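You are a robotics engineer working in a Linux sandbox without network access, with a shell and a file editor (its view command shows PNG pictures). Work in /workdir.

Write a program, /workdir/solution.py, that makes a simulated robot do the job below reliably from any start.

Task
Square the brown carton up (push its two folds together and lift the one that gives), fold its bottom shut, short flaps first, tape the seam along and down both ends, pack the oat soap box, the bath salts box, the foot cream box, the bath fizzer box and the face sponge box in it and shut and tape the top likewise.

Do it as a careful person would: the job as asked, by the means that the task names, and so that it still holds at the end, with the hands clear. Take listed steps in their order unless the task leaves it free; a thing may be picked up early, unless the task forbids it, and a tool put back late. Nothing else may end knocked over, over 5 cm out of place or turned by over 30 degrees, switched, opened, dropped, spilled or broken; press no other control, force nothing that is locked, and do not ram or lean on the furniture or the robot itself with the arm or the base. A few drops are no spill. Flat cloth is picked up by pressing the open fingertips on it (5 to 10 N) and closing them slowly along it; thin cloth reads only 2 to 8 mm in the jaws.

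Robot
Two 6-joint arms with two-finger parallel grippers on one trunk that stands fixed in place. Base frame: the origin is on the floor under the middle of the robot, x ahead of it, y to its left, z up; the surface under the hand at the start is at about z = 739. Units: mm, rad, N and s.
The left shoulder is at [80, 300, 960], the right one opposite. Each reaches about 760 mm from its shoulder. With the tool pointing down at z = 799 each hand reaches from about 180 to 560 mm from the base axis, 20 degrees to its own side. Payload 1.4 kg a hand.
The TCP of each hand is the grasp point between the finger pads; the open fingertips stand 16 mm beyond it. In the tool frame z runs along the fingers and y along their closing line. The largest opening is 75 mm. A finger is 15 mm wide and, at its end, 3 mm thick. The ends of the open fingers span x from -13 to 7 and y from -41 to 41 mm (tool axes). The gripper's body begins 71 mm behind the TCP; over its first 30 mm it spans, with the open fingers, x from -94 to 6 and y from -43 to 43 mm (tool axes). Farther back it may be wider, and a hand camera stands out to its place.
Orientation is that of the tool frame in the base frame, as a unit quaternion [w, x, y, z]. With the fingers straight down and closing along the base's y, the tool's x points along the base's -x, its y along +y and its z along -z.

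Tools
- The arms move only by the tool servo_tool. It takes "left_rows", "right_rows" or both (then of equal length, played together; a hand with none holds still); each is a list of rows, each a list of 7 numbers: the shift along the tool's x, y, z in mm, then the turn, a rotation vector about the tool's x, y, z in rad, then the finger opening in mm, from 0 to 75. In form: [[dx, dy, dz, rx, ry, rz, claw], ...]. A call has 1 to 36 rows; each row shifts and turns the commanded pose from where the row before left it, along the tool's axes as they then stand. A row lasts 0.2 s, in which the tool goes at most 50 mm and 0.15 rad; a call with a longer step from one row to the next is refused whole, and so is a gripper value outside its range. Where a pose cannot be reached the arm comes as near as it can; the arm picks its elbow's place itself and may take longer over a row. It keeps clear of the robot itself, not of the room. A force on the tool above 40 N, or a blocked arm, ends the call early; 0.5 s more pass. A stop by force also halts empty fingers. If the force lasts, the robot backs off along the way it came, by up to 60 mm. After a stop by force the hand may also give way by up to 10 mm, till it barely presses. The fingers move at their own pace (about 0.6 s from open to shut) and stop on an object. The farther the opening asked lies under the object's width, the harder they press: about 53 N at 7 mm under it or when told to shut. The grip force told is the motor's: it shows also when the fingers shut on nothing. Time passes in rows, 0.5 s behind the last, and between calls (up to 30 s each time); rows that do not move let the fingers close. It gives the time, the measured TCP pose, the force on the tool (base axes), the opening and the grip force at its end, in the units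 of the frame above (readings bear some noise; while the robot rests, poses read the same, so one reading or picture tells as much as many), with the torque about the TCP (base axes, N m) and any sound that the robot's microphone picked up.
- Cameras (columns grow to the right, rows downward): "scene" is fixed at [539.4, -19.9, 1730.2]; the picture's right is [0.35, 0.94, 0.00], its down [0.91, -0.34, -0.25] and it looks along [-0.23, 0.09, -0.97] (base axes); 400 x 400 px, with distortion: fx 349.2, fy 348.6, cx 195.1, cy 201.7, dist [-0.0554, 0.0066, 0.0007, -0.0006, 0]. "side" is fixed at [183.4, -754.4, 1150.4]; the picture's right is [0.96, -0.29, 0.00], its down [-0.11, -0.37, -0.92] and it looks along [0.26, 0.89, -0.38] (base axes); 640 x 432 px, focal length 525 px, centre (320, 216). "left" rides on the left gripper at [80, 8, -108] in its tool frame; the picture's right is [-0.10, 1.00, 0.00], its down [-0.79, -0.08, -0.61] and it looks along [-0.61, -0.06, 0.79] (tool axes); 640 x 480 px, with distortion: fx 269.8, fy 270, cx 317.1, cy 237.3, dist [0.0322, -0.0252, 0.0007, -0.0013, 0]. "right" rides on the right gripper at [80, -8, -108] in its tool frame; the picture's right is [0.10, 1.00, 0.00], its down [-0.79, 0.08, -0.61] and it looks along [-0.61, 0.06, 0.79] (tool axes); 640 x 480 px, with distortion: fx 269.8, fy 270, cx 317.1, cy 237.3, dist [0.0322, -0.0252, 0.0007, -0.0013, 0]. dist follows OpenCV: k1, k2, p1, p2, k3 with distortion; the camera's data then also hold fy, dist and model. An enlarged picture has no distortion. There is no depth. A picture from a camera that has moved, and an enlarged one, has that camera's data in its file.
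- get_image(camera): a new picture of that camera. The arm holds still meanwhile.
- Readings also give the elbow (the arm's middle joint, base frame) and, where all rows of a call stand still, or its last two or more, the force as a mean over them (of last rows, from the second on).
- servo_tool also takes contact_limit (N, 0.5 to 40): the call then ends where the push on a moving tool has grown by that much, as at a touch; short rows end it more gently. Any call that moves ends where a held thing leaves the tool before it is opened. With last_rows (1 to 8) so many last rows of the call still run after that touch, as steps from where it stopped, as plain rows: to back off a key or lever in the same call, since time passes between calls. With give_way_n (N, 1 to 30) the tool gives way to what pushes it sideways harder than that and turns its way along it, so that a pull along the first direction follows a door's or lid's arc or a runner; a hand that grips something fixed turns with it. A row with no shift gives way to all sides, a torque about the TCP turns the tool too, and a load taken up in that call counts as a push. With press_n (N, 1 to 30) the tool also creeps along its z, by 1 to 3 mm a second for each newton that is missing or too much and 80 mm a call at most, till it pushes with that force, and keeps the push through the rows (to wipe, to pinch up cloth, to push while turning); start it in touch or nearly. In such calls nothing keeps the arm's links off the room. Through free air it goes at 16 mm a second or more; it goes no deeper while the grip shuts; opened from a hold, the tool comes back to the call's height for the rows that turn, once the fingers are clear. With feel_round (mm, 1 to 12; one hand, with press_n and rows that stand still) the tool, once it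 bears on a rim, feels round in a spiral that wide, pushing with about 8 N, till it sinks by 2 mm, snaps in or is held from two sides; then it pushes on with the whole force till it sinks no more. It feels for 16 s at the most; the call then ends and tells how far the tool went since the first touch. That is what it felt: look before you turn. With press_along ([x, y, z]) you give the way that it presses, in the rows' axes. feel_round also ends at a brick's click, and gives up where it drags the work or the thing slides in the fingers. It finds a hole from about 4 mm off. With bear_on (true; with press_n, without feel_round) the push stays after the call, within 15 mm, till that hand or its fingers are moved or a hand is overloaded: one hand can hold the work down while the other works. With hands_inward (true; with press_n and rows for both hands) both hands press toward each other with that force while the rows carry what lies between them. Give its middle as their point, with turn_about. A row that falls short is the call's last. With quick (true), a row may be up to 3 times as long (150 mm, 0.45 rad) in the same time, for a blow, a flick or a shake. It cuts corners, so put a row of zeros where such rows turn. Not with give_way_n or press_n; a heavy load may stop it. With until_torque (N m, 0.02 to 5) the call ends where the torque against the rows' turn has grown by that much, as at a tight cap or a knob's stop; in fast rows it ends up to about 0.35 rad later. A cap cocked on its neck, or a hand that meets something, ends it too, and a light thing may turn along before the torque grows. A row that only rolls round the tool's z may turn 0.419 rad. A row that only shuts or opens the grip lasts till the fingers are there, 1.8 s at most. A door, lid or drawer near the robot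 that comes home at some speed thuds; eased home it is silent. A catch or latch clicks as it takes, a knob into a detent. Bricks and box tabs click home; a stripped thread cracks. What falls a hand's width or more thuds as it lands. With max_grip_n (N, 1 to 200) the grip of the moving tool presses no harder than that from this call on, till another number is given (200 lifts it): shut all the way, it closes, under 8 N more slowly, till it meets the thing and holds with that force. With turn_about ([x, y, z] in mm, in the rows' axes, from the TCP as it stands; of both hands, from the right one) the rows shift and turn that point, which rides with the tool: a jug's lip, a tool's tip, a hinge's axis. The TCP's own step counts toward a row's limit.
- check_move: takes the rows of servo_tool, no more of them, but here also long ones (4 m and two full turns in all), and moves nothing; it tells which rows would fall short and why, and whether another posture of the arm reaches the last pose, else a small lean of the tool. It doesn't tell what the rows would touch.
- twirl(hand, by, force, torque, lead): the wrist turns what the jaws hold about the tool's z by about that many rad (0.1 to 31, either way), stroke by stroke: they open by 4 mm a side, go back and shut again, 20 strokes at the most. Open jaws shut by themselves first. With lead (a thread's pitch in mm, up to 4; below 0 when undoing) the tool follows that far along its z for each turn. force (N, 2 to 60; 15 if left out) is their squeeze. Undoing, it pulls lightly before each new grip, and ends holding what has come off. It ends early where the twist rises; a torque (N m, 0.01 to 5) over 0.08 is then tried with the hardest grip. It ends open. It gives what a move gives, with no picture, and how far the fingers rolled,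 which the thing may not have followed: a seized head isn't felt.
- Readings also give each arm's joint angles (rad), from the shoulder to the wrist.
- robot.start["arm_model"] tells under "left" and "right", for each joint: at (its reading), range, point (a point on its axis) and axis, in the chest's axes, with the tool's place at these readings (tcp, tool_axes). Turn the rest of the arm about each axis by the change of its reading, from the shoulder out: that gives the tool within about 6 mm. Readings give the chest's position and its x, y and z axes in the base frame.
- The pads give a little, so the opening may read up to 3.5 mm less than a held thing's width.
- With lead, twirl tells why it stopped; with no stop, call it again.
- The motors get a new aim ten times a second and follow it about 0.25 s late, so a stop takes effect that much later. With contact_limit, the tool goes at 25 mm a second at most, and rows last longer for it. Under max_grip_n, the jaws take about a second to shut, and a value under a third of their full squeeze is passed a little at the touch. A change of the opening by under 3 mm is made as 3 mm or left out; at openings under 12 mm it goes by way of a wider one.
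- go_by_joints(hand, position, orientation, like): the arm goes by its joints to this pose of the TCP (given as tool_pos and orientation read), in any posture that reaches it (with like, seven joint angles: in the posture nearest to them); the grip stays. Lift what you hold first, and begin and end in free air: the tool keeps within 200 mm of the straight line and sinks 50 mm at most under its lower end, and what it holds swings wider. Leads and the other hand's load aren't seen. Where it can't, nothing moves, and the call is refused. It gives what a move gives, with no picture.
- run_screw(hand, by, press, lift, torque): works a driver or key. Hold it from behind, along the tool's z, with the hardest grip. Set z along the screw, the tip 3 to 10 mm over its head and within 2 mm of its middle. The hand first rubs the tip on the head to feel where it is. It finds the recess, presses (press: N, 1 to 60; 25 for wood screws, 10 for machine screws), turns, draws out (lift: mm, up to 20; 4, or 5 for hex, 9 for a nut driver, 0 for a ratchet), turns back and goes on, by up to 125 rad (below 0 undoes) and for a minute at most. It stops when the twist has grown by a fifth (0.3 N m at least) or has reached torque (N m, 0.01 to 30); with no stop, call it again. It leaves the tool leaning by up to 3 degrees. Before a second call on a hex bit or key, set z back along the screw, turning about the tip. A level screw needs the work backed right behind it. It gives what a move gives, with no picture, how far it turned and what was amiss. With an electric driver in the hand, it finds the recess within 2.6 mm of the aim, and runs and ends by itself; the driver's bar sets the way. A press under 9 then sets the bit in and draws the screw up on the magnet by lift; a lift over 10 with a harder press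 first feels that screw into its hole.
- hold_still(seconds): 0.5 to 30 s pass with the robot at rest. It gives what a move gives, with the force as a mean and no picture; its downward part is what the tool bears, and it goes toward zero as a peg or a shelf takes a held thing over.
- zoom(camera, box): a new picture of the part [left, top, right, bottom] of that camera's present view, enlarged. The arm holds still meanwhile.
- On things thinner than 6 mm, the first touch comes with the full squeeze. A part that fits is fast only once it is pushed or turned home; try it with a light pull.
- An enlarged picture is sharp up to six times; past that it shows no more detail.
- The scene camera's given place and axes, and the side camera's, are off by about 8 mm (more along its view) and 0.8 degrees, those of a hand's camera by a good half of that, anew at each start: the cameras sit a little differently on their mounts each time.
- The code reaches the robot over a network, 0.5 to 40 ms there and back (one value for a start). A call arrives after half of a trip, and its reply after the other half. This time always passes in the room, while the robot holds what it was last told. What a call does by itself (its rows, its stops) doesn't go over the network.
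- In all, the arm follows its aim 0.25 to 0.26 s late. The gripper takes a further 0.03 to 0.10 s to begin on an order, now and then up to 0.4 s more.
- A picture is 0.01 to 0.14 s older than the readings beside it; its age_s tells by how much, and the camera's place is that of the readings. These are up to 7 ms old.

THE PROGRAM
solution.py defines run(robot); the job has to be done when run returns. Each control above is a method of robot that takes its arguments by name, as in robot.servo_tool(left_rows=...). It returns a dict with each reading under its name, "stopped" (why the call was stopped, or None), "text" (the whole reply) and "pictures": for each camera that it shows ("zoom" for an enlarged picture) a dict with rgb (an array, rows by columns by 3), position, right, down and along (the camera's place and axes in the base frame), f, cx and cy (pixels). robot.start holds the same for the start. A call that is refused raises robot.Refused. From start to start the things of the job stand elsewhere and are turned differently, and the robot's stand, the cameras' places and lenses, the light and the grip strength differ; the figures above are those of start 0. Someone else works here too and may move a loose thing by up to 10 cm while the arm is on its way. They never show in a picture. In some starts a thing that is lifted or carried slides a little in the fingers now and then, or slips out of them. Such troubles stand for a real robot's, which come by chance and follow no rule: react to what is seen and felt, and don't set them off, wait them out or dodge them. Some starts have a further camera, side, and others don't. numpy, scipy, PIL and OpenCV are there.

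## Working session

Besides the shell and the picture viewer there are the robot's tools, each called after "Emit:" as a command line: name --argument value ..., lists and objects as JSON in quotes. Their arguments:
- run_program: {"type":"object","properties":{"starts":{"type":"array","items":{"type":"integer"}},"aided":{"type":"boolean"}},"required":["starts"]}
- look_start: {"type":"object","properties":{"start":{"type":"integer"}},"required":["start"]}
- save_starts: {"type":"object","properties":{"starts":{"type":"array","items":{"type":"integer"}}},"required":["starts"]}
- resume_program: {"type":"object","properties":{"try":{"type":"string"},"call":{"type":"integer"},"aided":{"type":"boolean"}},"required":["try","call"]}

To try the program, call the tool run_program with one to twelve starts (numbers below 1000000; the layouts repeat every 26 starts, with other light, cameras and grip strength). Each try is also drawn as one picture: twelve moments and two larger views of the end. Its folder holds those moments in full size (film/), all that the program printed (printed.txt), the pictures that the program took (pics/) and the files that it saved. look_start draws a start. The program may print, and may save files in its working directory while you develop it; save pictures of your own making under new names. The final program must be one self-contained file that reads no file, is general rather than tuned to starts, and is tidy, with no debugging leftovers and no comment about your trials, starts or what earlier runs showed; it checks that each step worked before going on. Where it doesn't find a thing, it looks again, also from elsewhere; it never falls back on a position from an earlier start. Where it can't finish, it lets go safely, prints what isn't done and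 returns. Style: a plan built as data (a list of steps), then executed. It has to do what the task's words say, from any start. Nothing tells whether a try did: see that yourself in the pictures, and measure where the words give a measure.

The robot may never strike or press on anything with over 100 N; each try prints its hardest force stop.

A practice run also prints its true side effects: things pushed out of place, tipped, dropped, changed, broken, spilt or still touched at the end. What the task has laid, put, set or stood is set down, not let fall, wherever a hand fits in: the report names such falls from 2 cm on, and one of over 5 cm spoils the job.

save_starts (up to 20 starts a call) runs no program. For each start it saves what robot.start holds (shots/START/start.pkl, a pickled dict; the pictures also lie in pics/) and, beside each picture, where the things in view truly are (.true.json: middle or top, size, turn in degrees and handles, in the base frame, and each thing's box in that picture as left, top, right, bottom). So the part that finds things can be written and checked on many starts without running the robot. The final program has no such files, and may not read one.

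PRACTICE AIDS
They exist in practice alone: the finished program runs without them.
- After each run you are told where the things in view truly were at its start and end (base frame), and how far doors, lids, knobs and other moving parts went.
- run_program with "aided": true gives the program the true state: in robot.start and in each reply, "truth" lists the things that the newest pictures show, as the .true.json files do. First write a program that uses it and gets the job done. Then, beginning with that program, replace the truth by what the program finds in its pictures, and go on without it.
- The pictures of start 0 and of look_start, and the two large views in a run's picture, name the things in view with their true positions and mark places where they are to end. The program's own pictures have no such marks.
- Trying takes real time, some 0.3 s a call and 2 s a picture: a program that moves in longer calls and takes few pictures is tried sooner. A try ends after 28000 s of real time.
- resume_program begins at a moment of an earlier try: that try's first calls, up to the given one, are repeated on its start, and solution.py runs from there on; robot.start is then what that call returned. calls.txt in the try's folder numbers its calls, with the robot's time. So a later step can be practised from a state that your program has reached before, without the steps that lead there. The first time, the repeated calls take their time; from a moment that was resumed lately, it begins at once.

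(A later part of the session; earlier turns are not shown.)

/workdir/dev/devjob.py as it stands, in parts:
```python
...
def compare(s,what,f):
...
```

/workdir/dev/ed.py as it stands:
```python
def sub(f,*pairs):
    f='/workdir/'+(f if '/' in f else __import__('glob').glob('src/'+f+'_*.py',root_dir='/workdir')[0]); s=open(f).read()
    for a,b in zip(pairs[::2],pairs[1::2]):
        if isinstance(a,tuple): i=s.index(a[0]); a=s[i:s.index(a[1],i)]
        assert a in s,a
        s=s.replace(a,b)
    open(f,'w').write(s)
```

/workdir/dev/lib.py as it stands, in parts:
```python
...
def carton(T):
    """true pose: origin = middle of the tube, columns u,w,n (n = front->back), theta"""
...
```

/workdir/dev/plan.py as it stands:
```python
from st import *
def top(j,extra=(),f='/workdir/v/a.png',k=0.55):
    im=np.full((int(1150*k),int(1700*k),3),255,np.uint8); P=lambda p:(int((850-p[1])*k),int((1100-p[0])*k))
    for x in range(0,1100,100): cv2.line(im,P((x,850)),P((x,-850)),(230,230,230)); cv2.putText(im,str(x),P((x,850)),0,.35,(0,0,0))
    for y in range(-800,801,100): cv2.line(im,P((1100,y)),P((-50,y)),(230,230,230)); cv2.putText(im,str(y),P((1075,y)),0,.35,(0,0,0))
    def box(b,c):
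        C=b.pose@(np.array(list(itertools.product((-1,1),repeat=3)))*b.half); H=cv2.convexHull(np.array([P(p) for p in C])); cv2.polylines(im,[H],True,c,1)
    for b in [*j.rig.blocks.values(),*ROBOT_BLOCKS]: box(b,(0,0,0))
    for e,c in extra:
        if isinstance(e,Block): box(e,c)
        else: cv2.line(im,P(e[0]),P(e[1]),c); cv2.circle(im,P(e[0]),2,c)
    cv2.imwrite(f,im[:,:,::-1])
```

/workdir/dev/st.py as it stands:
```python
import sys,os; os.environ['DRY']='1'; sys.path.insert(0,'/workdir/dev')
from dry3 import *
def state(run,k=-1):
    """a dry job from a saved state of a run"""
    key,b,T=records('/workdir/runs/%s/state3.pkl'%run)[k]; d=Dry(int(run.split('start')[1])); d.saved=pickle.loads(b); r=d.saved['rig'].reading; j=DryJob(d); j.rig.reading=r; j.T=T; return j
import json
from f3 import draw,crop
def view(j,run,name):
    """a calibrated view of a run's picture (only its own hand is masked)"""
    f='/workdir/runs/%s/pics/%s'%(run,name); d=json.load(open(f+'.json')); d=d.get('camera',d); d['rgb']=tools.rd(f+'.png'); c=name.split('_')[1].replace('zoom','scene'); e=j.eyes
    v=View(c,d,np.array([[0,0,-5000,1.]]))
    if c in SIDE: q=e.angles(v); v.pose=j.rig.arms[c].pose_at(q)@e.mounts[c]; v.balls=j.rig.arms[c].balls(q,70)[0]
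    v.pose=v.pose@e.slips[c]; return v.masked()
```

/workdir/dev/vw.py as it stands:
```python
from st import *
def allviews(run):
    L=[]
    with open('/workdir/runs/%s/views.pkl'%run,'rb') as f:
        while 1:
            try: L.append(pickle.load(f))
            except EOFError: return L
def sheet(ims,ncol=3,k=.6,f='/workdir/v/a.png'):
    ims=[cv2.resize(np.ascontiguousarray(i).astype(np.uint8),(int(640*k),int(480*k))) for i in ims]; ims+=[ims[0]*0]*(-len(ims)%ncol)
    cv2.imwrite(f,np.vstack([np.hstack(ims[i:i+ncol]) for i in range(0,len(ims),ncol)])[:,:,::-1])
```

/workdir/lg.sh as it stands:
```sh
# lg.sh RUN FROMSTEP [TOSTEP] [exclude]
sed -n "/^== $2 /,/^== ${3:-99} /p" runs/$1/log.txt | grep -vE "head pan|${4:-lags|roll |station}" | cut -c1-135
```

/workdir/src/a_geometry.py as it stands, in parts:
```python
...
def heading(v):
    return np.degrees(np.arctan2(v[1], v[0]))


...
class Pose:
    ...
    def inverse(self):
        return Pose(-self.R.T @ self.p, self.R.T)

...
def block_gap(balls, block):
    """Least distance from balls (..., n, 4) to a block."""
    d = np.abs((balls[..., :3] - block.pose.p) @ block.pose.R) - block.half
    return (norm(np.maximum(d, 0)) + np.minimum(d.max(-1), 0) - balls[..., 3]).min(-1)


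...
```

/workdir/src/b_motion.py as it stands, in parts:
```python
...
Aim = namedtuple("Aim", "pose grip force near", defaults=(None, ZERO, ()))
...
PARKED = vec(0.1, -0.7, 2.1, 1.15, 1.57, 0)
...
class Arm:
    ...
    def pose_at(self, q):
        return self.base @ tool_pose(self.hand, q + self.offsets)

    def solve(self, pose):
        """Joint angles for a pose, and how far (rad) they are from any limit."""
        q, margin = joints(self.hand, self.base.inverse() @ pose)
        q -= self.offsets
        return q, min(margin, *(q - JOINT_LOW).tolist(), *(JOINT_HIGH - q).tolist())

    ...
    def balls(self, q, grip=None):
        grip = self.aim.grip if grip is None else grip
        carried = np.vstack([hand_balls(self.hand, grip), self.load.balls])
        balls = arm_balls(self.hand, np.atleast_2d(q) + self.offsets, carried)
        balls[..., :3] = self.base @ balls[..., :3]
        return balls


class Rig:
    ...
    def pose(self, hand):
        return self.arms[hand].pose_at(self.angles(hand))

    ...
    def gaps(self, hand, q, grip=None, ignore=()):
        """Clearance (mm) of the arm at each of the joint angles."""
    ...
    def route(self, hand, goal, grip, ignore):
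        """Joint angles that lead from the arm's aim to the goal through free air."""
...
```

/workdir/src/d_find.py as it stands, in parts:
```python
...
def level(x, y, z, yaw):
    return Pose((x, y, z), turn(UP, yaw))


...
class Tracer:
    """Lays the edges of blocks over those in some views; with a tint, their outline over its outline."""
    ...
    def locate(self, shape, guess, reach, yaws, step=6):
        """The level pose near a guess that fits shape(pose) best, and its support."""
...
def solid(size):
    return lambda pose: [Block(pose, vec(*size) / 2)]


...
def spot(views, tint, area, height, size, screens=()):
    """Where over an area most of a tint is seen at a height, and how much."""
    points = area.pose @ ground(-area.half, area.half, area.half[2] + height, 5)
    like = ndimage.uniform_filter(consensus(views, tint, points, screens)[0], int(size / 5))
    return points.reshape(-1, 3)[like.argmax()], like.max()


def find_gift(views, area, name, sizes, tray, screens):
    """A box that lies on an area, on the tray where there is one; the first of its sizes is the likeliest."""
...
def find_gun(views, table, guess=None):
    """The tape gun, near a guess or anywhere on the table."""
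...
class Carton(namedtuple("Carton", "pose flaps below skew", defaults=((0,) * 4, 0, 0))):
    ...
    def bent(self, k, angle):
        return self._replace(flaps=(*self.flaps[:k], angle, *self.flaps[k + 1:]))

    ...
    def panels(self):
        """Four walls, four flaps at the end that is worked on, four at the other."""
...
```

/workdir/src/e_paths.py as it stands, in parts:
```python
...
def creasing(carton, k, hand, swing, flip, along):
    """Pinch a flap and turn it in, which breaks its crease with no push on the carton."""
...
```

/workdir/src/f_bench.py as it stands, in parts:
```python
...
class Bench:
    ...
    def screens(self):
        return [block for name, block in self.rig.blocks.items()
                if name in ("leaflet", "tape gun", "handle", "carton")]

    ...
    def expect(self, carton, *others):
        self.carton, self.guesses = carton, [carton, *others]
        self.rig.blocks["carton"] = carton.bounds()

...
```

```bash
cd /workdir && sed -n 110,443p src/d_find.py
```

```text
    def response(field, ends, count):
        """How much of an edge runs between each two pixels."""
        a, b = ends[..., 0, :], ends[..., 1, :]
        x, y = np.moveaxis(unit(b - a + 1e-6), -1, 0)
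        mean = sum(sample(field, a + (b - a) * (k + 0.5) / count) for k in range(count)) / count
        return mean[..., 0] * (y * y - x * x) - mean[..., 1] * 2 * x * y

    def search(self, shape, pose, reach, yaws, step=6, keep=3):
        """The best few poses within reach of a guess, for shape(pose)."""
        shifts = ground((-reach, -reach), (reach + 1, reach + 1), 0, step)
        scores, blurred = np.zeros((len(yaws), *shifts.shape[:2])), {}
        for score, yaw in zip(scores, yaws):
            blocks = shape(Pose(pose.p, turn(UP, yaw) @ pose.R))
            for view, field, scale, chosen in self.shown(blocks):
                if view not in blurred:
                    blur = 0.5 * step * scale
                    blurred[view] = math.hypot(blur, 1.3) * (cv2.GaussianBlur(field, None, blur)
                                                             - cv2.GaussianBlur(field, None, 4 * blur))
                ends = stretches(blocks)[chosen] + shifts[:, :, None, None]
                score += (self.response(blurred[view], view.pixels(ends), 2)
                          * view.sees(ends.mean(-2))).sum(-1)
        peaks = np.argwhere(scores == ndimage.maximum_filter(scores, 5))
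        peaks = sorted(peaks, key=lambda k: -scores[tuple(k)])[:keep]
        return [Pose(pose.p + shifts[i, j], turn(UP, yaws[k]) @ pose.R) for k, i, j in peaks]

    def scan(self, blocks, reach):
        """For each view the shown stretches, their normals, and their pixels and responses up to so many mm aside."""
        ends = stretches(blocks)
        for view, field, scale, chosen in self.shown(blocks):
            pixels = view.pixels(ends[chosen])
            normal = unit(pixels[:, 1] - pixels[:, 0])[:, ::-1] * (1, -1)
            offsets = np.linspace(-reach, reach, 2 * int(2 * reach * scale) + 3) * scale
            moved = pixels + (offsets[:, None, None] * normal)[:, :, None]
            yield view, chosen, normal / scale, moved.mean(2), self.response(field, moved, 6)

    def snap(self, blocks, reach):
        """For the stretches in each view, the nearest clear edge within so many mm."""
        for view, chosen, normal, pixels, response in self.scan(blocks, reach):
            weight = 1 - 0.4 * np.linspace([-1], [1], len(response)) ** 2
            best = (response * weight).argmax(0), np.arange(len(normal))
            yield view, chosen, pixels[best], normal, np.maximum(response[best], 0)

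    def cut_edge(self, line, screens):
        """How much speaks for a cut edge of the board along a line: a straight edge, and the flutes in it."""
        self.screens, before, total = screens, self.screens, 0
        along = np.arange(-8 * FLUTE, 8 * FLUTE, FLUTE / 6)
        for view, chosen, _, _, response in self.scan([line], 3):
            aside = np.outer(range(-4, 5), unit(np.cross(line.pose.R[:, 1], line.pose.p - view.pose.p)))
            green = np.log(view.colours(line.pose @ np.outer(along, EY) + aside[:, None])[..., 1] + 10.0)
            flutes = np.abs((green * np.exp(2j * np.pi * along / FLUTE)).mean(1)).max()
            total += (response - 0.25).sum(1).max() + 50 * chosen.mean() * max(0, flutes - 0.02)
        self.screens = before
        return total

    def support(self, blocks, part=slice(None)):
        """The clearness of the edges along all shown stretches of the blocks, or of a part of them."""
        owner = np.concatenate([np.full(len(rim(*b.half)), k) for k, b in enumerate(blocks)])
        wanted = np.isin(owner, np.arange(len(blocks))[part])
        return np.concatenate([[0]] + [clear[wanted[chosen]] for _, chosen, _, _, clear in self.snap(blocks, 3)])

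    def refine(self, shape, spread):
        """The numbers with which the edges of shape(numbers) fit best."""
        x = np.zeros(len(spread))
        for reach in (20, 12, 6, 4, 3) if self.tint else (8, 6, 4, 3):
            found = list(self.snap(shape(x), reach))

            def errors(x):
                middles = stretches(shape(x)).mean(1)
                return np.concatenate([[0]] + [((view.pixels(middles[chosen]) - at) * normal).sum(1)[clear > 0.25]
                                               for view, chosen, at, normal, clear in found])

            x = adjust(errors, vec(*spread), (reach, 0.7 * reach), x)
        return x

    def locate(self, shape, guess, reach, yaws, step=6):
        """The level pose near a guess that fits shape(pose) best, and its support."""
        found = []
        for rough in self.search(shape, guess, reach, yaws, step):
            def placed(x):
                return Pose(rough.p + (x[0], x[1], 0), turn(UP, x[2]) @ rough.R)
            found.append(placed(self.refine(lambda x: shape(placed(x)), (8, 8, 6))))
        best = max(found, key=lambda pose: self.support(shape(pose)).sum())
        return best, self.support(shape(best)).mean()


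def solid(size):
    return lambda pose: [Block(pose, vec(*size) / 2)]


def ring(pose, radius):
    return [Block(pose @ level(0, 0, 0, a) @ Pose(radius * EX), radius / 7 * EY) for a in range(0, 360, 18)]


def gun_shape(gun):
    """The red parts of the tape gun: its handle and the rim of its hub."""
    return [Block(gun @ Pose(HANDLE), vec(62, 9.7, 14.5))] + ring(gun @ Pose(HUB), 34.5)


def fit_reel(view, gun, spread):
    """The numbers with which the dark ring round the hub of gun(numbers) fits a close view, or None."""
    radius, spokes = 36.7, np.arange(25, 49, 0.1)[:, None, None] * [turn(UP, a) @ EX for a in range(0, 360, 3)]

    def face(x):
        return gun(x) @ Pose(HUB - 1.2 * UP)

    def improved(x):
        points = face(x) @ spokes
        red = np.log(sample(np.float32(view.rgb[..., 0]), view.pixels(points)) + 6)
        dark = ndimage.gaussian_filter1d(red, 7, 0, order=2) * ndimage.minimum_filter1d(view.sees(points), 30, 0)
        rays = (points[dark.argmax(0), range(dark.shape[1])] - view.pose.p)[dark.max(0) > 0.006]

        def errors(x):
            eye, way = face(x).inverse() @ view.pose.p, rays @ face(x).R
            return norm(eye - way * eye[2] / way[:, 2:]) - radius

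        x = adjust(errors, spread, (8, 4, 2, 1, 0.5, 0.3, 0.3), x)
        return x, (np.abs(errors(x)) < 0.4).sum()

    if (face(0 * spread).inverse() @ view.pose.p)[2] < 40:
        return None
    fits = [improved(improved(spread * start)[0]) for start in (0, (1.5, 0, -2, 0), (-1.5, 0, 0, 0))]
    x, count = max(fits, key=lambda fit: fit[1])
    fit_reel.counts = [fit[1] for fit in fits]  # DEV
    return x if count > 20 else None


def find_table(views, z):
    """The least rectangle round all wood that is seen at a height."""
    points = ground((0, -1000), (1100, 900), z, 5)
    like, seen = consensus(views, "wood", points)
    labels, _ = ndimage.label(ndimage.binary_opening(like > 0.5, iterations=2))
    areas = np.bincount(labels[labels > 0], minlength=1)
    wood = points[areas[labels] > areas.max() / 8]
    if len(wood) < 4000:
        raise Failed("the table is not in sight")
    bare = points[(like < 0.3) & (seen > 0)]

    def bounds(yaw):
        R = turn(UP, yaw)
        low, high = np.percentile(wood @ R, (0.1, 99.9), axis=0)
        return Block(Pose(R @ (low + high) / 2 - 50 * UP, R), (high - low) / 2 + 50 * UP)

    def misfit(block):
        return (np.abs(block.pose.inverse() @ bare) < block.half)[:, :2].all(1).sum()

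    return min(map(bounds, range(-40, 50)), key=misfit)


def spot(views, tint, area, height, size, screens=()):
    """Where over an area most of a tint is seen at a height, and how much."""
    points = area.pose @ ground(-area.half, area.half, area.half[2] + height, 5)
    like = ndimage.uniform_filter(consensus(views, tint, points, screens)[0], int(size / 5))
    return points.reshape(-1, 3)[like.argmax()], like.max()


def find_gift(views, area, name, sizes, tray, screens):
    """A box that lies on an area, on the tray where there is one; the first of its sizes is the likeliest."""
    place, amount = spot(views, name, area, 4 + sizes[0][2] / 2, 30, screens)
    on_tray = not tray or (np.abs(tray.pose.inverse() @ place) < tray.half + 8)[:2].all()
    found, least = None, 0.38
    for size in sizes if amount > 0.3 else ():
        guess = Pose(place + (7 * on_tray - 4 + (size - sizes[0])[2] / 2) * UP)
        tracer = Tracer(views, name, screens)
        pose, support = tracer.locate(solid(size), guess, 60, range(0, 180, 10))
        support *= min(1, 3 * len(tracer.support(solid(size)(pose))) / len(rim(*size / 2)))
        find_gift.support = support  # DEV
        if support > least:
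            found, least = Block(pose, size / 2), support + 0.04
    return found


def find_gun(views, table, guess=None):
    """The tape gun, near a guess or anywhere on the table."""
    if guess:
        rough, reach, yaws, least = guess @ Pose(HUB), 36, range(-15, 16, 3), 0.55
    else:
        place, amount = spot(views, "tape gun", table, 35 + HUB[2], 55)
        rough, reach, yaws, least = Pose(place), 12, range(-180, 180, 3), 0.33 if amount > 0.4 else 1
    hub, support = Tracer(views, "tape gun").locate(lambda hub: gun_shape(hub @ Pose(-HUB)), rough, reach, yaws)
    find_gun.support = support  # DEV
    return hub @ Pose(-HUB) if support > least else None


def find_tray(views, size, guess):
    pose, _ = Tracer(views, "wood").locate(solid(size), guess, 48, range(0, 180, 4))
    return solid(size)(pose)[0]


def find_leaflet(views, table):
    sheet = solid((298, 420, 0))
    guess = table.pose @ Pose(table.half * (-1, 1, 1) + (500, -550, 130), turn(EY, -60))
    for reach, swing in ((80, 12), (200, 40)):
        pose, support = Tracer(views).locate(sheet, guess, reach, range(-swing, swing + 1, 4), 10)
        if support > 0.55:
            break
    return Block(pose.back(25), vec(150, 212, 28))


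def flat_shape(flat):
    """The flat carton and the two slots between its upper flaps."""
    slots = [Block(flat @ Pose((-35, s * 88, 4)), 37 * EY) for s in (-1, 1)]
    return [Block(flat, vec(186, 126, 4))] + slots


class Carton(namedtuple("Carton", "pose flaps below skew", defaults=((0,) * 4, 0, 0))):
    """The carton. Its x runs along the long walls, its z to the end that is worked on.

    The flaps there go round from +x (short, long, short, long), in degrees inward;
    below is the angle of those at the other end, and skew how far it is from square.
    """

    @property
    def top(self):
        return self.pose @ Pose(51 * UP)

    @property
    def foot(self):
        """How far it reaches from its middle to the end that is not worked on."""
        return 53 if self.below else 126

    @property
    def flat(self):
        """The pose that the lying carton would have if it were pressed flat."""
        return self.pose @ lying(Pose(), 90 - self.skew).pose.inverse()

    @property
    def is_flat(self):
        return self.skew == 90

    @property
    def is_upright(self):
        return self.pose.R[2, 2] > 0.9

    @property
    def is_shut(self):
        return min(self.flaps[1::2]) > 80

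    def at(self, pose):
        """The carton at a pose; once it has stood, it takes the end to the robot's left for its +x."""
        if pose.R[1, 0] > 0 or not (self.below or self.is_upright):
            return self._replace(pose=pose)
        return self._replace(pose=pose @ level(0, 0, 0, 180), flaps=self.flaps[2:] + self.flaps[:2])

    def moved(self, move):
        """The carton shifted along x and y, and turned."""
        return self._replace(pose=Pose(self.pose.p + (*move[:2], 0), turn(UP, move[2]) @ self.pose.R))

    def course(self, last, steps):
        return [self._replace(pose=self.pose.toward(last, t)) for t in np.linspace(0, 1, steps + 1)]

    def bent(self, k, angle):
        return self._replace(flaps=(*self.flaps[:k], angle, *self.flaps[k + 1:]))

    def bounds(self):
        low, high = self.foot, 54 + 72 * cos(min(90, *np.abs(self.flaps)))
        half = vec(114 + 72 * sin(self.skew) ** 2, 4 + 75 * cos(self.skew), (high + low) / 2)
        return Block(self.pose @ Pose(UP * (high - low) / 2), half)

    def panels(self):
        """Four walls, four flaps at the end that is worked on, four at the other."""
        short = turn(UP, -self.skew)
        sides = [Pose(112 * EX, short), level(*short @ EY * 77, 90)]
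        sides = [self.pose @ level(0, 0, 0, yaw) @ side for yaw in (0, 180) for side in sides]
        halves = [vec(0, 77, 47), vec(0, 112, 51)] * 2
        panels = list(map(Block, sides, halves))
        for s, angles in ((1, self.flaps), (-1, [self.below] * 4)):
            for side, half, angle in zip(sides, halves, angles):
                hinge = side @ Pose(s * half[2] * UP, turn(EY, -s * angle))
                panels.append(Block(hinge @ Pose(s * 37.5 * UP), vec(0, half[1] - 3, 37.5)))
        return panels


def lying(flat, angle):
    """The flat carton, opened till its short walls stand at an angle."""
    return Carton(flat @ Pose((75 * cos(angle) - 75, 0, 72 * sin(angle)), axes(-EY, -EX)), skew=90 - angle)


def find_carton(tracer, guess, reach):
    """The carton that fits best near a guess, and how clearly its edges show.

    A wide search allows for more skew, and for a foot that rests on something.
    """
    def merit(carton):
        return (tracer.support(carton.panels()) - 0.3).sum()

    def flap_merit(k, angle):
        panels = carton.bent(k, angle).panels()
        pose, half = panels[4 + k]
        return tracer.cut_edge(Block(pose @ Pose(half * UP), half * EY), panels) - abs(angle - guess.flaps[k]) / 40

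    def refined(carton, tilt=0):
        def changed(x):
            pose = Pose(carton.pose.p + x[:3], Rotation.from_rotvec(np.radians(x[3:6])).as_matrix() @ carton.pose.R)
            return Carton(pose, tuple(carton.flaps + x[7:]), carton.below, carton.skew + x[6])
        return changed(tracer.refine(lambda x: changed(x).panels(), [8, 8, 2 * tilt, tilt, tilt, 5, 3] + 4 * [0 if carton.is_shut else 3]))

    wide = reach > NEAR
    yaws = range(-(reach // 12) * 4, reach // 3 + 1, 4)
    if guess.is_flat:
        pose, support = tracer.locate(flat_shape, guess.flat, reach, yaws, 8)
        return lying(pose, 0), min(support + 0.03, tracer.support(flat_shape(pose), [1, 2]).mean() + 0.08)

    def searched(rough, *span):
        poses = tracer.search(lambda pose: rough._replace(pose=pose).panels(), rough.pose, *span)
        return [rough._replace(pose=pose) for pose in poses]

    carton = max(map(refined, searched(guess, reach, yaws, 8)), key=merit)
    if guess.is_upright and not guess.below and guess.flaps[1] < 30:
        skewed = [searched(carton._replace(skew=skew), 32, (-2, 2), 4, 1)[0] for skew in range(-21, 29, 7)]
        carton = max(carton, refined(max(skewed, key=merit)), key=merit)
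    if guess.is_upright and not guess.is_shut:
        for k in (1, 3, 0, 2)[:4 if max(guess.flaps[1::2]) < 30 else 2]:
            angles = carton.flaps[k], *range(-21, 64 if k % 2 else 94, 3)
            carton = carton.bent(k, max(angles, key=functools.partial(flap_merit, k)))
        carton = refined(carton)
    return carton, tracer.support((refined(carton, 3) if wide else carton).panels()).mean()


def bare_spots(views, carton):
    """The number of places along the seam and down both ends that are seen to have no tape.

    The tape is redder than the card beside it, or brighter where it glares.
    """
    seam = [(x, 0, 2) for x in range(-100, 101, 20)] + [(x, 0, -z) for x in (-114, 114) for z in (16, 30)]
    normals = np.array([UP if z > 0 else np.sign(x) * EX for x, _, z in seam]) @ carton.pose.R.T
    points = carton.top @ (np.array(seam)[:, None] + np.outer((-12, 12, -45, 45), EY))
    contrasts = np.full(len(seam), np.nan)
    for view in views:
        colours = sample(cv2.blur(tones(view, 10), (3, 3)), view.pixels(points))
        red, _, blue = (colours[:, :2] - colours[:, 2:].mean(1, keepdims=True)).T
        shown = view.sees(points).all(1) & ((unit(view.pose.p - points[:, 0]) * normals).sum(1) > 0.35)
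        contrasts[shown] = np.fmax(contrasts, np.maximum(red - blue, red).min(0))[shown]
    bare_spots.contrasts = contrasts  # DEV
    return (contrasts < 0.1).sum()
```

```bash
cd /workdir && sed -n 95,175p src/c_vision.py; cat > dev/t114.py <<'E'
from plan import *
j=state('119_start114',5); rig=j.rig
c=j.carton.at(level(484,70,j.carton.pose.p[2],160.5)); j.expect(c); print(c.flaps)
P=creasing(c,1,'left',-60,-1,44)['left']; j.expect(c.bent(1,25)); c=j.carton
arm=rig.arms['left']
for a in rig.arms.values(): a.aim=Aim(a.pose_at(PARKED),75)
arm.aim=P[-1]
for a in P: print(c.top.inverse()@(a.pose@TIP),[int(block_gap(arm.balls(arm.solve(a.pose)[0],a.grip),p)[0]) for p in c.panels()[4:8]],rig.gaps('left',arm.solve(a.pose)[0],a.grip))
for t in range(6):
    way=rig.route('left',PARKED,75,()); q=np.vstack([np.linspace(a,b,40) for a,b in zip(way,way[1:])])
    print(len(way),[int(block_gap(arm.balls(q,75),p).min()) for p in c.panels()[4:8]])
E
cd dev && python3 t114.py
```

```text
        a = np.flatnonzero(alike.argmax(0)[alike.argmax(1)] == np.arange(len(alike)))
        b = alike[a].argmax(1)
        second = np.where(rays_j[b] @ rays_j.T < cos(1), alike[a], 0).max(1)
        skew = np.cross(rays_i[a] @ views[i].pose.R.T, rays_j[b] @ views[j].pose.R.T) @ unit(base)
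        good = (1 - alike[a, b] < 0.6 * (1 - second)) & (np.abs(skew) < 0.2)
        a, b = rays_i[a[good]], rays_j[b[good]]
        pairs.append((np.full(len(a), i), np.full(len(a), j), a, b))
    return [np.concatenate(part) for part in zip(*pairs)]


def adjust(errors, spread, scales, x=None):
    """Robust least squares for numbers that are expected to lie within their spread of zero."""
    x = np.zeros(len(spread)) if x is None else x
    steps = np.diag(spread)[spread > 0]
    for scale in scales:
        e = errors(x)
        slopes = np.array([errors(x + 0.001 * step) - e for step in steps]) / 0.001
        weighted = slopes / (1 + (e / scale) ** 2) ** 2 / scale ** 2
        x = x - np.linalg.solve(weighted @ slopes.T + np.eye(len(steps)),
                                weighted @ e + x[spread > 0] / spread[spread > 0]) @ steps
    return x


def nudge(numbers):
    return Pose(numbers[:3], cv2.Rodrigues(numbers[3:])[0])


class Eyes:
    """The cameras. For each it keeps the given mount and how the true one differs from that."""

    HOME = vec(0, 0.3, 1.58, 1.26, 1.57, 0)

    def __init__(self, rig):
        self.rig = rig
        first = {c: self.view(c, rig.robot.start["pictures"][c]) for c in ("scene", *SIDE)}
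        self.scene = first["scene"]
        self.mounts = {h: rig.read_pose(h).inverse() @ first[h].given for h in SIDE}
        self.slips = {c: Pose() for c in first}

    def view(self, camera, picture):
        rig = self.rig
        balls = [arm.balls(rig.angles(h), round(rig.width(h)))[0] for h, arm in rig.arms.items()]
        return View(camera, picture, np.vstack(balls))

    def angles(self, view):
        return joints(view.camera, view.given @ self.mounts[view.camera].inverse())[0]

    def look(self, camera, at=None, span=400):
        """A new view; with a point to look at, an enlarged one about so many mm wide."""
        if at is None:
            picture = self.rig.robot.get_image(camera=camera)["pictures"][camera]
        else:
            half = int(min(span / 2 * self.scene.focal[0] / norm(at - self.scene.pose.p),
                           *self.scene.size / 2))
            u, v = np.clip(self.scene.pixels(at), half, self.scene.size - half).astype(int).tolist()
            box = [u - half, v - half, u + half, v + half]
            picture = self.rig.robot.zoom(camera=camera, box=box)["pictures"]["zoom"]
        view = self.view(camera, picture)
        if camera in SIDE:
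            view.pose = self.rig.arms[camera].pose_at(self.angles(view)) @ self.mounts[camera]
        view.pose = view.pose @ self.slips[camera]
        return view.masked()

    def peer(self, hand, target, distance, slants=(0, 35), near=()):
        """Point a hand's camera at a target, if possible at a slant from the vertical within a range."""
        mount = self.mounts[hand]

        def over(R, least, most):
            sight = R @ mount.R @ unit((0, -0.35, 1))
            place = target - sight * distance - R @ mount.p
            if cos(most) <= -sight[2] <= cos(least) and place[0] > 190:
                return {hand: [Aim(Pose(place, R), 75, ZERO, near)]}

        for limits in (slants, (0, 65)):
            if paths := self.rig.best(over, [(R, *limits) for R in TURNS], least=0.05)[2]:
                return self.rig.travel(hand, paths[hand][0])
        self.rig.park(hand)

    def watch(self, target, span=460, hands=SIDE):
        """Views of a place from the scene camera and, from beside its sight, the empty hands."""
        way = self.scene.pose.p - target
(np.float64(89.78974529613527), np.float64(1.3247057425783242), np.float64(84.80656012129434), np.float64(-0.9492704005124885))
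[-48.   74.8  93.6] [72, 11, 89, 120] [-6.]
[-57.9  75.8  54. ] [33, -5, 51, 107] [-27.]
[-57.9  75.8  54. ] [33, -5, 51, 113] [-27.]
[-57.9  54.2  48.9] [25, -8, 45, 65] [-30.6]
[-57.9  36.9  36.1] [12, 9, 32, 6] [-41.7]
[-57.9  51.6  47.7] [24, -5, 44, 58] [-30.6]
[-57.9  51.6  47.7] [24, -5, 35, 58] [-38.8]
[-48.   33.   82.7] [59, 0, 69, 58] [-19.5]
2 [59, 0, 60, 18]
2 [59, 0, 60, 18]
2 [59, 0, 60, 18]
2 [59, 0, 60, 18]
2 [59, 0, 60, 18]
2 [59, 0, 60, 18]
```

```bash
cd /workdir && sed -n 175,200p src/c_vision.py; sh lg.sh 119_start115 9 99 "lags|roll " | head -50
```

```text
        way = self.scene.pose.p - target
        sight = Block(Pose(target + way / 2, axes(way, EX)), vec(span / 3, span / 3, norm(way) / 2))
        hands = [h for h in hands if not self.rig.arms[h].load.weight]
        for h in sorted(hands, key=lambda h: norm(self.rig.pose(h).p - target)):
            self.peer(h, target, span, (30, 65), [sight])
        return [self.look("scene", target, span), *map(self.look, hands)]

    def overlook(self, target):
        """Views of a place from straight over it, and from the nearer hand's resting place."""
        hand = "left" if target[1] > 0 else "right"
        self.peer(hand, target, 330, (0, 25))
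        views = [self.look(hand)]
        self.rig.park(hand)
        return [*views, self.look(hand), self.look("scene", target)]

    def calibrate(self, views, height):
        """Correct arms, cameras and views so that the views agree; gives the table's height."""
        i, j, rays_i, rays_j = matches(views, height)
        angles = [self.angles(v) if v.camera in SIDE else None for v in views]
        spread = np.concatenate([[12], [4, 4, 8] + [0.008] * 3, [2.5, 2.5, 5, 0.004, 0.004, 0.004] * 2,
                                 [0.008, 0.012, 0.025, 0.06, 0.03, 0.06] * 2, ([3] * 3 + [0.01] * 3) * 2,
                                 [0.002] * 6 * len(views)])

        def unpack(x):
            parts = x[1:].reshape(-1, 6)
            self.slips = dict(zip(("scene", *SIDE), map(nudge, parts[:3])))
== 9 pack the bath salts (1002 s, #466)
  relay 0.25 (0.1 388,281/156 [-0.5 -0.3 -0.8]) 
   saw bath salts box 650,82 az107 | err 10,-13,-6 a-1.6
   saw bath salts box 646,90 az108 | err 6,-5,1 a-0.4
   saw bath salts box 645,91 az108 | err 5,-4,1 a-0.4
   saw bath salts box 648,78 az109 | err 8,-17,-6 a0.6
   saw bath salts box 645,91 az109 | err 5,-4,1 a0.0
   saw bath salts box 646,90 az108 | err 6,-5,1 a-0.1
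   saw bath salts box 650,82 az107 | err 10,-13,-6 a-1.3
   saw bath salts box 645,92 az108 | err 5,-3,1 a-0.4
   saw bath salts box 646,90 az108 | err 6,-5,1 a-0.5
  grip  ([-1. -0. -1.] 53 26.5) 
  load  (2.6 0 0.5 0) 
  load  (-0.8 -0.4 0.6 0.1) 
   saw bath salts box 388,279 az154 | err 4,1,1 a-1.8
  packing the bath salts box 0.21 (12 0 0 0 20) 
   saw bath salts box 387,279 az155 | err 3,1,1 a-0.1
   saw bath salts box 387,279 az154 | err 3,1,1 a-1.2
  grip  ([-1.  0. -1.] 48.8 27) 
  load  (-0.7 -0.2 1.2 0.2) 
  load  (-0.5 -0.3 1.1 1.5) 
  low  [ 0.  0. -3.] 
  bath salts box  0.68 
   saw bath salts box 470,74 az87 | err 3,-1,2 a0.1
   in: salts [  5 -35 -26] 0
== 10 slide it to the (1084 s, #539)
  the gap in the carton 0.28 (0 0 20) 
  bath salts box  0.662 
   saw bath salts box 469,74 az87 | err 2,-1,2 a0.7
  spread  (-13.9 24) 
   in: salts [  5 -35 -26] 0
  low  [1. 1. 1.] 
  bath salts box  0.688 
   saw bath salts box 478,76 az87 | err 2,1,2 a-0.5
  spread  (-22.7 24) 
   in: salts [  6 -41 -26] 0
== 11 pack the oat soap (1100 s, #552)
  relay 0.21 (0.0462 388,281/156 [-0.5 -0.5 -0.7]) 
   saw oat soap box 742,98 az101 | err 15,-20,-6 a-2.6
pack the oat soap box: the oat soap box has been moved out of the hand's reach
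  tips [  80.3 -269.8   -6.6] [-359.   166.8  172. ] [675, 612, 584, 289, 225]
#556 L e[0 1 5] F[-2  0  0] w74 R e[-1  5 -1] F[0 0 0] w75 c[435  71 798] az87 w89 th89.9 kb90 fb90 lb90 rb90
   saw carton 436,71 az87 sk0.7 f4,2,1,0 q55 | err 1,0,2 a0.7 sk-0.1 f1,1,0,1
   saw oat soap box NOTHING 
   saw oat soap box 729,116 az105 | err 2,-2,1 a1.0
  the gap in the carton 0.16 (0 0 20) 
  bath salts box  0.676 
   saw bath salts box 478,76 az87 | err 2,1,2 a-0.2
  spread  (-17.3 24) 
   in: salts [  6 -41 -26] 0
```

```bash
cd /workdir && python3 - <<'E'
import sys; sys.path.insert(0,'dev')
from ed import *
sub('d',('    on_tray = not tray or','        support *= min(1, 3'),'''    tracer, found, least = Tracer(views, name, screens), None, 0.38
    for size in sizes if amount > 0.3 else ():
        for rise in (3, -4):
            guess = Pose(place + (rise + (size - sizes[0])[2] / 2) * UP)
            pose, support = tracer.locate(solid(size), guess, 60, range(0, 180, 10))
            if not tray or (np.abs(tray.pose.inverse() @ pose.p) < tray.half + 8)[:2].all():
                break
''')
E
cat > dev/t115.py <<'E'
from vw import *
j=state('119_start115',11); print(j.rig.blocks['gift tray'].pose.p,heading(j.rig.blocks['gift tray'].pose.R[:,0]),j.height)
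L=[r for r in allviews('119_start115') if r[0] in GIFTS and len(r[1])==1][:16]; ims=[]
for what,V,T,c,h,B,_ in L:
    if what not in B or B[what].pose.p[0]<600: continue
    j.rig.blocks=dict(B); j.rig.robot.T=T
    x,y,_=B[what].pose.p
    b=find_gift(V,Block(Pose((x,y,h)),vec(60,60,0)),what,[2*B[what].half],B['gift tray'],j.screens())
    print(what,compare(j,what,b),'%.2f'%find_gift.support); ims.append(V[0].rgb)
sheet([ims[0],ims[-1]],2)
E
cd dev; python3 t115.py
```

```text
[665.1 187.8 753.4] 15.540088976691784 747.4190427460162
bath salts box 645,93 az108 | err 5,-2,1 a-0.3 0.58
bath salts box 646,90 az108 | err 6,-5,1 a-0.4 0.60
bath salts box 645,91 az108 | err 5,-4,1 a-0.4 0.59
bath salts box 645,86 az108 | err 5,-9,1 a-0.5 0.64
bath salts box 645,91 az109 | err 5,-4,1 a0.0 0.55
bath salts box 646,90 az108 | err 6,-5,1 a-0.1 0.55
bath salts box 645,92 az108 | err 5,-3,1 a-0.1 0.63
bath salts box 645,92 az108 | err 5,-3,1 a-0.4 0.61
bath salts box 646,90 az108 | err 6,-5,1 a-0.5 0.62
oat soap box 733,113 az102 | err 6,-5,1 a-1.5 0.69
```

```bash
cd /workdir && sh lg.sh 119_start119 0 99 "xxx" | head -24; echo; sh lg.sh 119_start123 1 99 "xxx" | head -50
```

```text
== 0 find the things on (1 s, #1)
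   saw tape gun NOTHING 
   saw tape gun 323,-525 az50 | err 64,-166,-2 a85.2
   saw oat soap box 592,96 az69 | err 0,1,-1 a0.0
   saw bath salts box 675,64 az73 | err -1,1,-1 a-0.7
   saw foot cream box 601,-13 az162 | err -1,0,-1 a-0.1
   saw bath fizzer box 532,-72 az157 | err 0,2,-1 a0.2
   saw face sponge box 617,-101 az167 | err -1,1,-1 a1.8
   saw carton 384,-291 az53 sk90.0 f0,0,0,0 q66 | err 1,2,0 a1.1 sk88.0 f0,0,-99,0
== 1 push the carton's folds (116 s, #55)
  station -0.28 (429 -321 81.7 110) 
  slide 0.01 (406,-306/53 [140.  -3.   0.] ((40 0 -75) (10 0 75))) 
  lags  (0,0/-1,1 0,0/0,0 1,-2/2,0 3,-1/3,0 5,-3/16,-8 2,0/21,-11 0,0/18,-9) 
   saw carton 406,-307 az46 sk90.0 f0,0,0,0 q66 | err 2,2,0 a-0.8 sk88.0 f0,0,0,0
  station -0.27 (426 -325 86.2 107) 
  slide 0.01 (416,-315/46 [140.  -3.  35.] ((40 0 -75) (10 0 75))) 
  lags  (0,0/-1,0 0,0/0,0 2,-2/2,0 2,-3/2,0 3,-2/19,-13 1,-1/18,-12) 
   saw carton 409,-318 az42 sk90.0 f0,0,0,0 q70 | err -1,1,0 a0.6 sk88.0 f0,0,0,-99
  station -0.29 (439 -338 90.1 132) 
push the carton's folds together and lift the one that gives: the arms have no room for moving the carton
  tips [ 158.6 -153.4  177.3] [-201.7 -242.9  -55.4] [675, 341, 204, 192]
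#86 L e[ 0 -1 -3] F[ 1 -1 -1] w75 R e[-1  0 -1] F[ 0  1 -1] w75 c[ 410 -319  749] az41 w0 th2.0 
   saw carton 408,-318 az42 sk90.0 f0,0,0,0 q70 | err -1,1,0 a0.6 sk88.0 f0,0,0,-99
  station -0.28 (423 -328 82.1 98) 

== 1 push the carton's folds (113 s, #52)
  station 0.12 (441 -217 68.4 70) 
  slide 0.28 (440,-216/68 [140.  -3.   0.] ((40 0 0) (10 0 0))) 
  lags  (-2,0/-1,0 -2,0/0,0 1,-1/1,0 2,-1/2,0 16,-3/2,0 8,1/4,3 3,4/4,3 2,3/4,2 1,3/3,1) 
   saw carton 440,-227 az66 sk90.0 f0,0,0,0 q69 | err 0,1,1 a0.0 sk88.0 f0,0,0,0
  station 0.13 (455 -217 70.3 26) 
  slide 0.28 (455,-216/70 [140.  -3.   0.] ((40 0 0) (10 0 0))) 
  lags  (-2,1/-1,0 0,0/0,0 2,-2/1,0 3,-3/1,0 4,3/14,3 7,11/28,7 1,5/14,4) 
   saw carton 453,-219 az69 sk90.0 f0,0,0,0 q69 | err 0,2,1 a0.6 sk88.0 f0,0,0,0
  station 0.20 (453 -219 69.3 0) 
  squaring 0.23 (0 30 0.6) 
  squaring 0.20 (0 30 0.6) 
  landed  ([  4. -24.  -1.] [ 2.  3. -2.]) 
#88 landed L e[-10   8   1] F[-3  3  6] w0 R e[-12   1   2] F[-9  0 15] w14 c[ 453 -221  737] az68 w0 th2.0 
  shut  ([  4. -24.  -1.] [ 2.  3. -2.] 365 12.6) 
#92 shut L e[-13  -9   3] F[ 5 18  3] w0 R e[-5  7 -1] F[ -7 -17   4] w13 c[ 451 -232  737] az68 w0 th2.0 
   saw carton 465,-191 az67 sk54.4 f-1,-1,-2,0 q65,31,34,36,32,31 | err -1,2,2 a0.7 sk55.4 f2,0,0,0
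== 2 square the carton up (223 s, #104)
  squaring 0.02 (-16 30 0.6) 
  squaring 0.67 (0 42 0.2) 
#109 square L e[-12  -4   4] F[-2  5  5] w0 R e[0 1 0] F[ 0 -2  2] w56 c[ 490 -138  810] az67 w0 th94.7 lb3
  span  235 
#111 span L e[-12  -4   4] F[0 3 3] w0 R e[-4 -4 -6] F[-2 -4 15] w57 c[ 491 -136  810] az67 w0 th96.1 lb5
  >> stopped in row 2 (right hand): the held thing left the tool; the commanded pose is now the measured one
#118 over L e[2 1 0] F[0 0 1] w0 R e[-48 -27 -56] F[-3 -5  2] w55 c[506  -8 767] az72 w0 th22.6 
   saw carton NOTHING 29,31,32,38,24,34
   saw carton NOTHING 33,34,33,37,35,33
   saw carton NOTHING 25,30,35,35,27,34
   saw carton NOTHING 34,32,36,28,21,35
   saw carton NOTHING 32,32,37,35,8,37
   saw carton NOTHING 33,28,37,33,10,34
square the carton up: the carton is not to be seen
  tips [ -69.  -184.   181.8] [-227.3 -205.4  116.6] [675, 369]
#155 L e[-1  0 -1] F[0 1 0] w75 R e[2 0 1] F[1 1 1] w75 c[524  -1 783] az76 w0 th35.3 lb1
   saw carton NOTHING 30,31,34,38,24,32
   saw carton NOTHING 30,33,33,37,35,34
   saw carton NOTHING 25,32,34,35,26,33
   saw carton NOTHING 33,31,35,27,27,35
   saw carton NOTHING 27,28,41,37,8,37
   saw carton NOTHING 30,36,35,33,10,32
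square the carton up: the carton is not to be seen
  tips [ -65.5 -185.   179.8] [-227.7 -205.1  117.5] [673, 659]
#193 L e[2 3 0] F[0 1 0] w75 R e[1 0 1] F[ 0 -2  0] w75 c[524  -1 783] az76 w0 th35.3 lb1
   saw carton NOTHING 32,31,35,38,22,34
   saw carton NOTHING 33,32,35,37,34,35
   saw carton NOTHING 28,31,35,31,27,34
   saw carton NOTHING 33,32,36,31,29,35
   saw carton NOTHING 28,30,40,36,33,32
   saw carton NOTHING 31,28,37,38,9,33
square the carton up: the carton is not to be seen
```

```bash
cd /workdir && for f in $(ls -d runs/09[0-9]_* runs/1[0-9][0-9]_*); do [ -f $f/log.txt ] && awk -v f=$f '/^== /{s=$2} /held thing left/{print f,s,substr($0,6,40),"| prev:",substr(p,1,50)} {p=$0}' $f/log.txt; done | cut -c6-; ls runs/09[0-9]_*/log.txt runs/1[0-9][0-9]_*/log.txt | xargs grep -l "^== 2 " | wc -l; sed -n 109,118p runs/119_start123/calls.txt; sed -n 1,60p dev/dbg.py | grep -n "stopped" 
```

```text
091_start19 10 stopped in row 5 (left hand): the held t | prev:   load  (-0.8 -0.4 1.1 0.2) 
091_start21 2 stopped in row 7 (right hand): the held  | prev: #81 square L e[-10  -7   5] F[1 4 4] w0 R e[0 0 1]
091_start23 14 stopped in row 5 (left hand): the held t | prev:   load  (-0.1 0.2 0.8 -0.1) 
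091_start32 2 stopped in row 4 (right hand): the held  | prev: #83 square L e[-12 -14   4] F[0 0 2] w0 R e[-4  2 
091_start34 2 stopped in row 4 (right hand): the held  | prev: #92 square L e[-8 -8  1] F[0 2 3] w0 R e[-5  5 -2]
091_start35 2 stopped in row 3 (right hand): the held  | prev: #80 square L e[-12 -10   5] F[0 3 4] w0 R e[ 0  1 
091_start38 2 stopped in row 5 (right hand): the held  | prev: #80 square L e[-1 -6  2] F[2 2 1] w0 R e[-4  5 -1]
091_start39 10 stopped in row 5 (left hand): the held t | prev:   load  (-0.4 -0.2 1.2 0.2) 
093_start15 2 stopped in row 6 (right hand): the held  | prev: #78 square L e[ 0 -9  2] F[1 0 1] w0 R e[-5  4 -2]
093_start16 13 stopped in row 11 (left hand): the held  | prev:   >> heard: thud
093_start17 2 stopped in row 3 (right hand): the held  | prev: #108 square L e[ 5 -2  2] F[0 3 2] w0 R e[-5  7  1
093_start18 18 stopped in row 5 (right hand): the held  | prev:   load  (0 0 0 0) 
093_start24 2 stopped in row 5 (right hand): the held  | prev: #93 square L e[-10 -13   4] F[1 1 2] w0 R e[-5  4 
093_start29 2 stopped in row 4 (right hand): the held  | prev: #120 square L e[ -7 -12   2] F[1 0 2] w0 R e[-1  4
093_start35 2 stopped in row 3 (right hand): the held  | prev: #80 square L e[-8 -7  3] F[1 3 4] w0 R e[-1  4 -2]
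093_start38 2 stopped in row 6 (right hand): the held  | prev: #81 square L e[-5 -6  1] F[0 3 2] w0 R e[-4  3  0]
095_start3  stopped in row 5 (left hand): the held t | prev:   load  (-0.4 0.1 0.1 0.4) 
101_start17 2 stopped in row 4 (right hand): the held  | prev: #98 L e[ 3 -1  1] F[-1  3  1] w0 R e[ -2 -26 -29] 
101_start17 2 stopped in row 5 (right hand): the held  | prev: #119 L e[ 3  1 11] F[-8  8 16] w0 R e[  5 -27 -30]
101_start19 2 stopped in row 5 (right hand): the held  | prev: #77 square L e[ 4 -2  4] F[-2  3  4] w0 R e[ 37 -1
101_start19 2 stopped in row 4 (right hand): the held  | prev: #81 L e[4 1 3] F[-4  5  6] w0 R e[ -8 -28 -46] F[ 
101_start19 2 stopped in row 8 (right hand): the held  | prev: #99 square L e[10 -3  7] F[-3  4  5] w0 R e[ 34 -1
101_start43 2 stopped in row 4 (right hand): the held  | prev: #98 L e[ 3 -2  1] F[-1  4  2] w0 R e[ -2 -30 -32] 
101_start45 2 stopped in row 8 (right hand): the held  | prev: #82 square L e[ 2 -2  4] F[-2  4  2] w0 R e[ 35 -1
103_start45 2 stopped in row 3 (right hand): the held  | prev: #7 span L e[ 1 -6  3] F[-2  3  1] w0 R e[ 0 -5 -7]
104_start54 2 stopped in row 4 (right hand): the held  | prev: #80 span L e[-3 -8  3] F[1 4 0] w0 R e[-1 -6 -3] F
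104_start58 2 stopped in row 6 (right hand): the held  | prev: #113 span L e[-9 -9  3] F[1 4 0] w0 R e[-2 -1 -5] 
104_start58 9 stopped in row 5 (left hand): the held t | prev:   load  (0.4 -0.1 1.1 -0.4) 
104_start58 13 stopped in row 6 (left hand): the held t | prev:   load  (-1.6 0 -0.2 -0.1) 
104_start59 2 stopped in row 6 (right hand): the held  | prev: #79 span L e[-13  -6   2] F[1 4 3] w0 R e[-4 -4 -6
104_start60 2 stopped in row 7 (right hand): the held  | prev: #81 span L e[-8 -6  2] F[-2  4  3] w0 R e[-2 -3 -6
104_start62 2 stopped in row 4 (right hand): the held  | prev: #82 span L e[ 2 -8  3] F[-2  3  1] w0 R e[-2 -4 -7
104_start68 2 stopped in row 8 (right hand): the held  | prev: #80 span L e[-8 -7  5] F[0 2 2] w0 R e[-6 -5 -7] F
104_start75 2 stopped in row 4 (right hand): the held  | prev: #79 span L e[ 0 -8  6] F[-2  4  0] w0 R e[-2 -5 -7
104_start76 2 stopped in row 7 (right hand): the held  | prev: #81 span L e[-6 -7  3] F[-1  3  0] w0 R e[-2  0 -5
104_start76 17 stopped in row 5 (right hand): the held  | prev:   load  (1.2 0.7 0 2.1) 
108_start78 2 stopped in row 4 (right hand): the held  | prev: #112 span L e[ 7 -6  2] F[0 4 0] w0 R e[ 0 -6 -4] 
108_start79 2 stopped in row 7 (right hand): the held  | prev: #78 span L e[-9 -8  6] F[1 5 3] w0 R e[-4 -4 -5] F
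108_start80 2 stopped in row 5 (right hand): the held  | prev: #76 span L e[-1 -7  2] F[1 2 0] w0 R e[-1 -2 -4] F
108_start82 2 stopped in row 7 (right hand): the held  | prev: #90 span L e[-9 -9  1] F[0 2 1] w0 R e[-4 -5 -4] F
108_start83 2 stopped in row 4 (right hand): the held  | prev: #98 span L e[-12  -9  -1] F[0 2 2] w0 R e[-2 -3 -6
108_start84 2 stopped in row 7 (right hand): the held  | prev: #97 span L e[-7 -5  5] F[0 4 2] w0 R e[-2 -2 -4] F
108_start87 2 stopped in row 3 (right hand): the held  | prev: #95 span L e[-14  -7   4] F[0 3 2] w0 R e[-4 -4 -4
108_start88 2 stopped in row 6 (right hand): the held  | prev: #121 span L e[-2 -8  4] F[0 1 2] w0 R e[-4 -1 -7] 
108_start97 2 stopped in row 5 (right hand): the held  | prev: #134 span L e[ 1 -8  1] F[ 0  0 -2] w0 R e[-3 -1 -
116_start104 2 stopped in row 4 (right hand): the held  | prev: #113 span L e[ 5 -4  3] F[-1  4 -1] w0 R e[ 0 -6 -
116_start105 2 stopped in row 7 (right hand): the held  | prev: #118 span L e[ -9 -10   4] F[0 2 3] w0 R e[-4 -2 -
116_start106 2 stopped in row 4 (right hand): the held  | prev: #92 span L e[-1 -8  3] F[0 3 0] w0 R e[-2 -6 -4] F
116_start107 2 stopped in row 5 (right hand): the held  | prev: #111 span L e[ 5  3 12] F[-4  8  8] w0 R e[-2 -2 -
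116_start108 2 stopped in row 7 (right hand): the held  | prev: #91 span L e[-6 -7  3] F[1 2 0] w0 R e[-2 -1 -5] F
116_start110 2 stopped in row 5 (right hand): the held  | prev: #99 span L e[  2 -14  15] F[1 1 4] w0 R e[-2 -1 -5
116_start111 2 stopped in row 7 (right hand): the held  | prev: #96 span L e[-11  -8   2] F[0 2 1] w0 R e[-4 -5 -5
116_start112 2 stopped in row 6 (right hand): the held  | prev: #130 span L e[-11  -9   1] F[-1  2  1] w0 R e[-2 -
116_start113 2 stopped in row 7 (right hand): the held  | prev: #109 span L e[-11  -9   3] F[0 3 0] w0 R e[-2 -2 -
116_start121 2 stopped in row 4 (right hand): the held  | prev: #125 span L e[ 4 -6  2] F[0 3 0] w0 R e[-1 -5 -6] 
116_start121 9 stopped in row 5 (left hand): the held t | prev:   load  (-1.9 0.3 0.5 0.1) 
116_start121 13 stopped in row 6 (left hand): the held t | prev:   >> heard: thud
116_start127 2 stopped in row 2 (right hand): the held  | prev: #94 span L e[ 1 -8  3] F[-1  3  1] w0 R e[-1 -6 -7
116_start127 19 stopped in row 3 (right hand): the held  | prev:    saw tape gun 722,-83 az73
119_start114 2 stopped in row 4 (right hand): the held  | prev: #108 span L e[ 3 -9  2] F[0 2 0] w0 R e[-3 -4 -7] 
119_start115 2 stopped in row 6 (right hand): the held  | prev: #92 span L e[-16  -7   3] F[-2  3  4] w0 R e[-2 -2
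119_start116 2 stopped in row 7 (right hand): the held  | prev: #106 span L e[ -3 -11   0] F[1 2 0] w0 R e[-3 -4 -
119_start118 2 stopped in row 4 (right hand): the held  | prev: #123 span L e[-13  -7   4] F[-1  5  1] w0 R e[-4 -
119_start120 2 stopped in row 8 (right hand): the held  | prev: #92 span L e[-2 -6  7] F[0 4 2] w0 R e[-5 -4 -6] F
119_start122 2 stopped in row 6 (right hand): the held  | prev: #109 span L e[ -6 -11   2] F[1 1 0] w0 R e[-3  1 -
119_start123 2 stopped in row 2 (right hand): the held  | prev: #111 span L e[-12  -4   4] F[0 3 3] w0 R e[-4 -4 -
119_start124 2 stopped in row 5 (right hand): the held  | prev: #98 span L e[ 0 -8  5] F[0 4 0] w0 R e[-2 -5 -4] F
119_start125 2 stopped in row 7 (right hand): the held  | prev: #102 span L e[-8 -9  4] F[0 3 1] w0 R e[-3 -4 -4] 
119_start126 2 stopped in row 5 (right hand): the held  | prev: #79 span L e[-12  -9   5] F[0 5 1] w0 R e[-4 -4 -5
78
109 237.9 s servo_tool
110 237.9 s get_image
111 240.0 s servo_tool
112 240.0 s get_image
113 241.5 s servo_tool
114 242.4 s servo_tool
115 243.5 s servo_tool
116 244.2 s go_by_joints
117 247.7 s servo_tool
118 250.7 s servo_tool
```

```bash
cd /workdir && cat > dev/t119.py <<'E'
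from vw import *
L=[r for r in allviews('119_start119') if r[0]=='tape gun']; ims=[]
j=state('119_start119',1)
for what,V,T,c,h,B,_ in L:
    j.rig.robot.T=T
    print(spot(V,'tape gun',B['table'],35+HUB[2],55)); g=find_gun(V,B['table']); print(compare(j,what,g),find_gun.support)
    ims+=[v.rgb for v in V]
print(T['red tape gun'],B['table'].pose.p,B['table'].half,heading(B['table'].pose.R[:,0]))
sheet(ims,5,.5)
E
cd dev; python3 t119.py
```

```text
(array([514.4, -75.4, 803.4]), np.float64(0.017816791295512648))
NOTHING  0.037519990176487154
(array([ 212.4, -575.6,  803.4]), np.float64(0.7833545469055493))
323,-525 az50 | err 64,-166,-2 a85.2 0.5732367915050844
{'name': 'red tape gun', 'centre': [170.0, -557.0, 779.0], 'size': [307.0, 125.0, 58.0], 'yaw': -35.0, 'tilt': 0, 'foot_top_z': [750.0, 808.0], 'handles': [[84.0, -517.0, 779.0]]} [ 508.  -388.3  692.4] [392.6 594.6  50. ] -38.0
```

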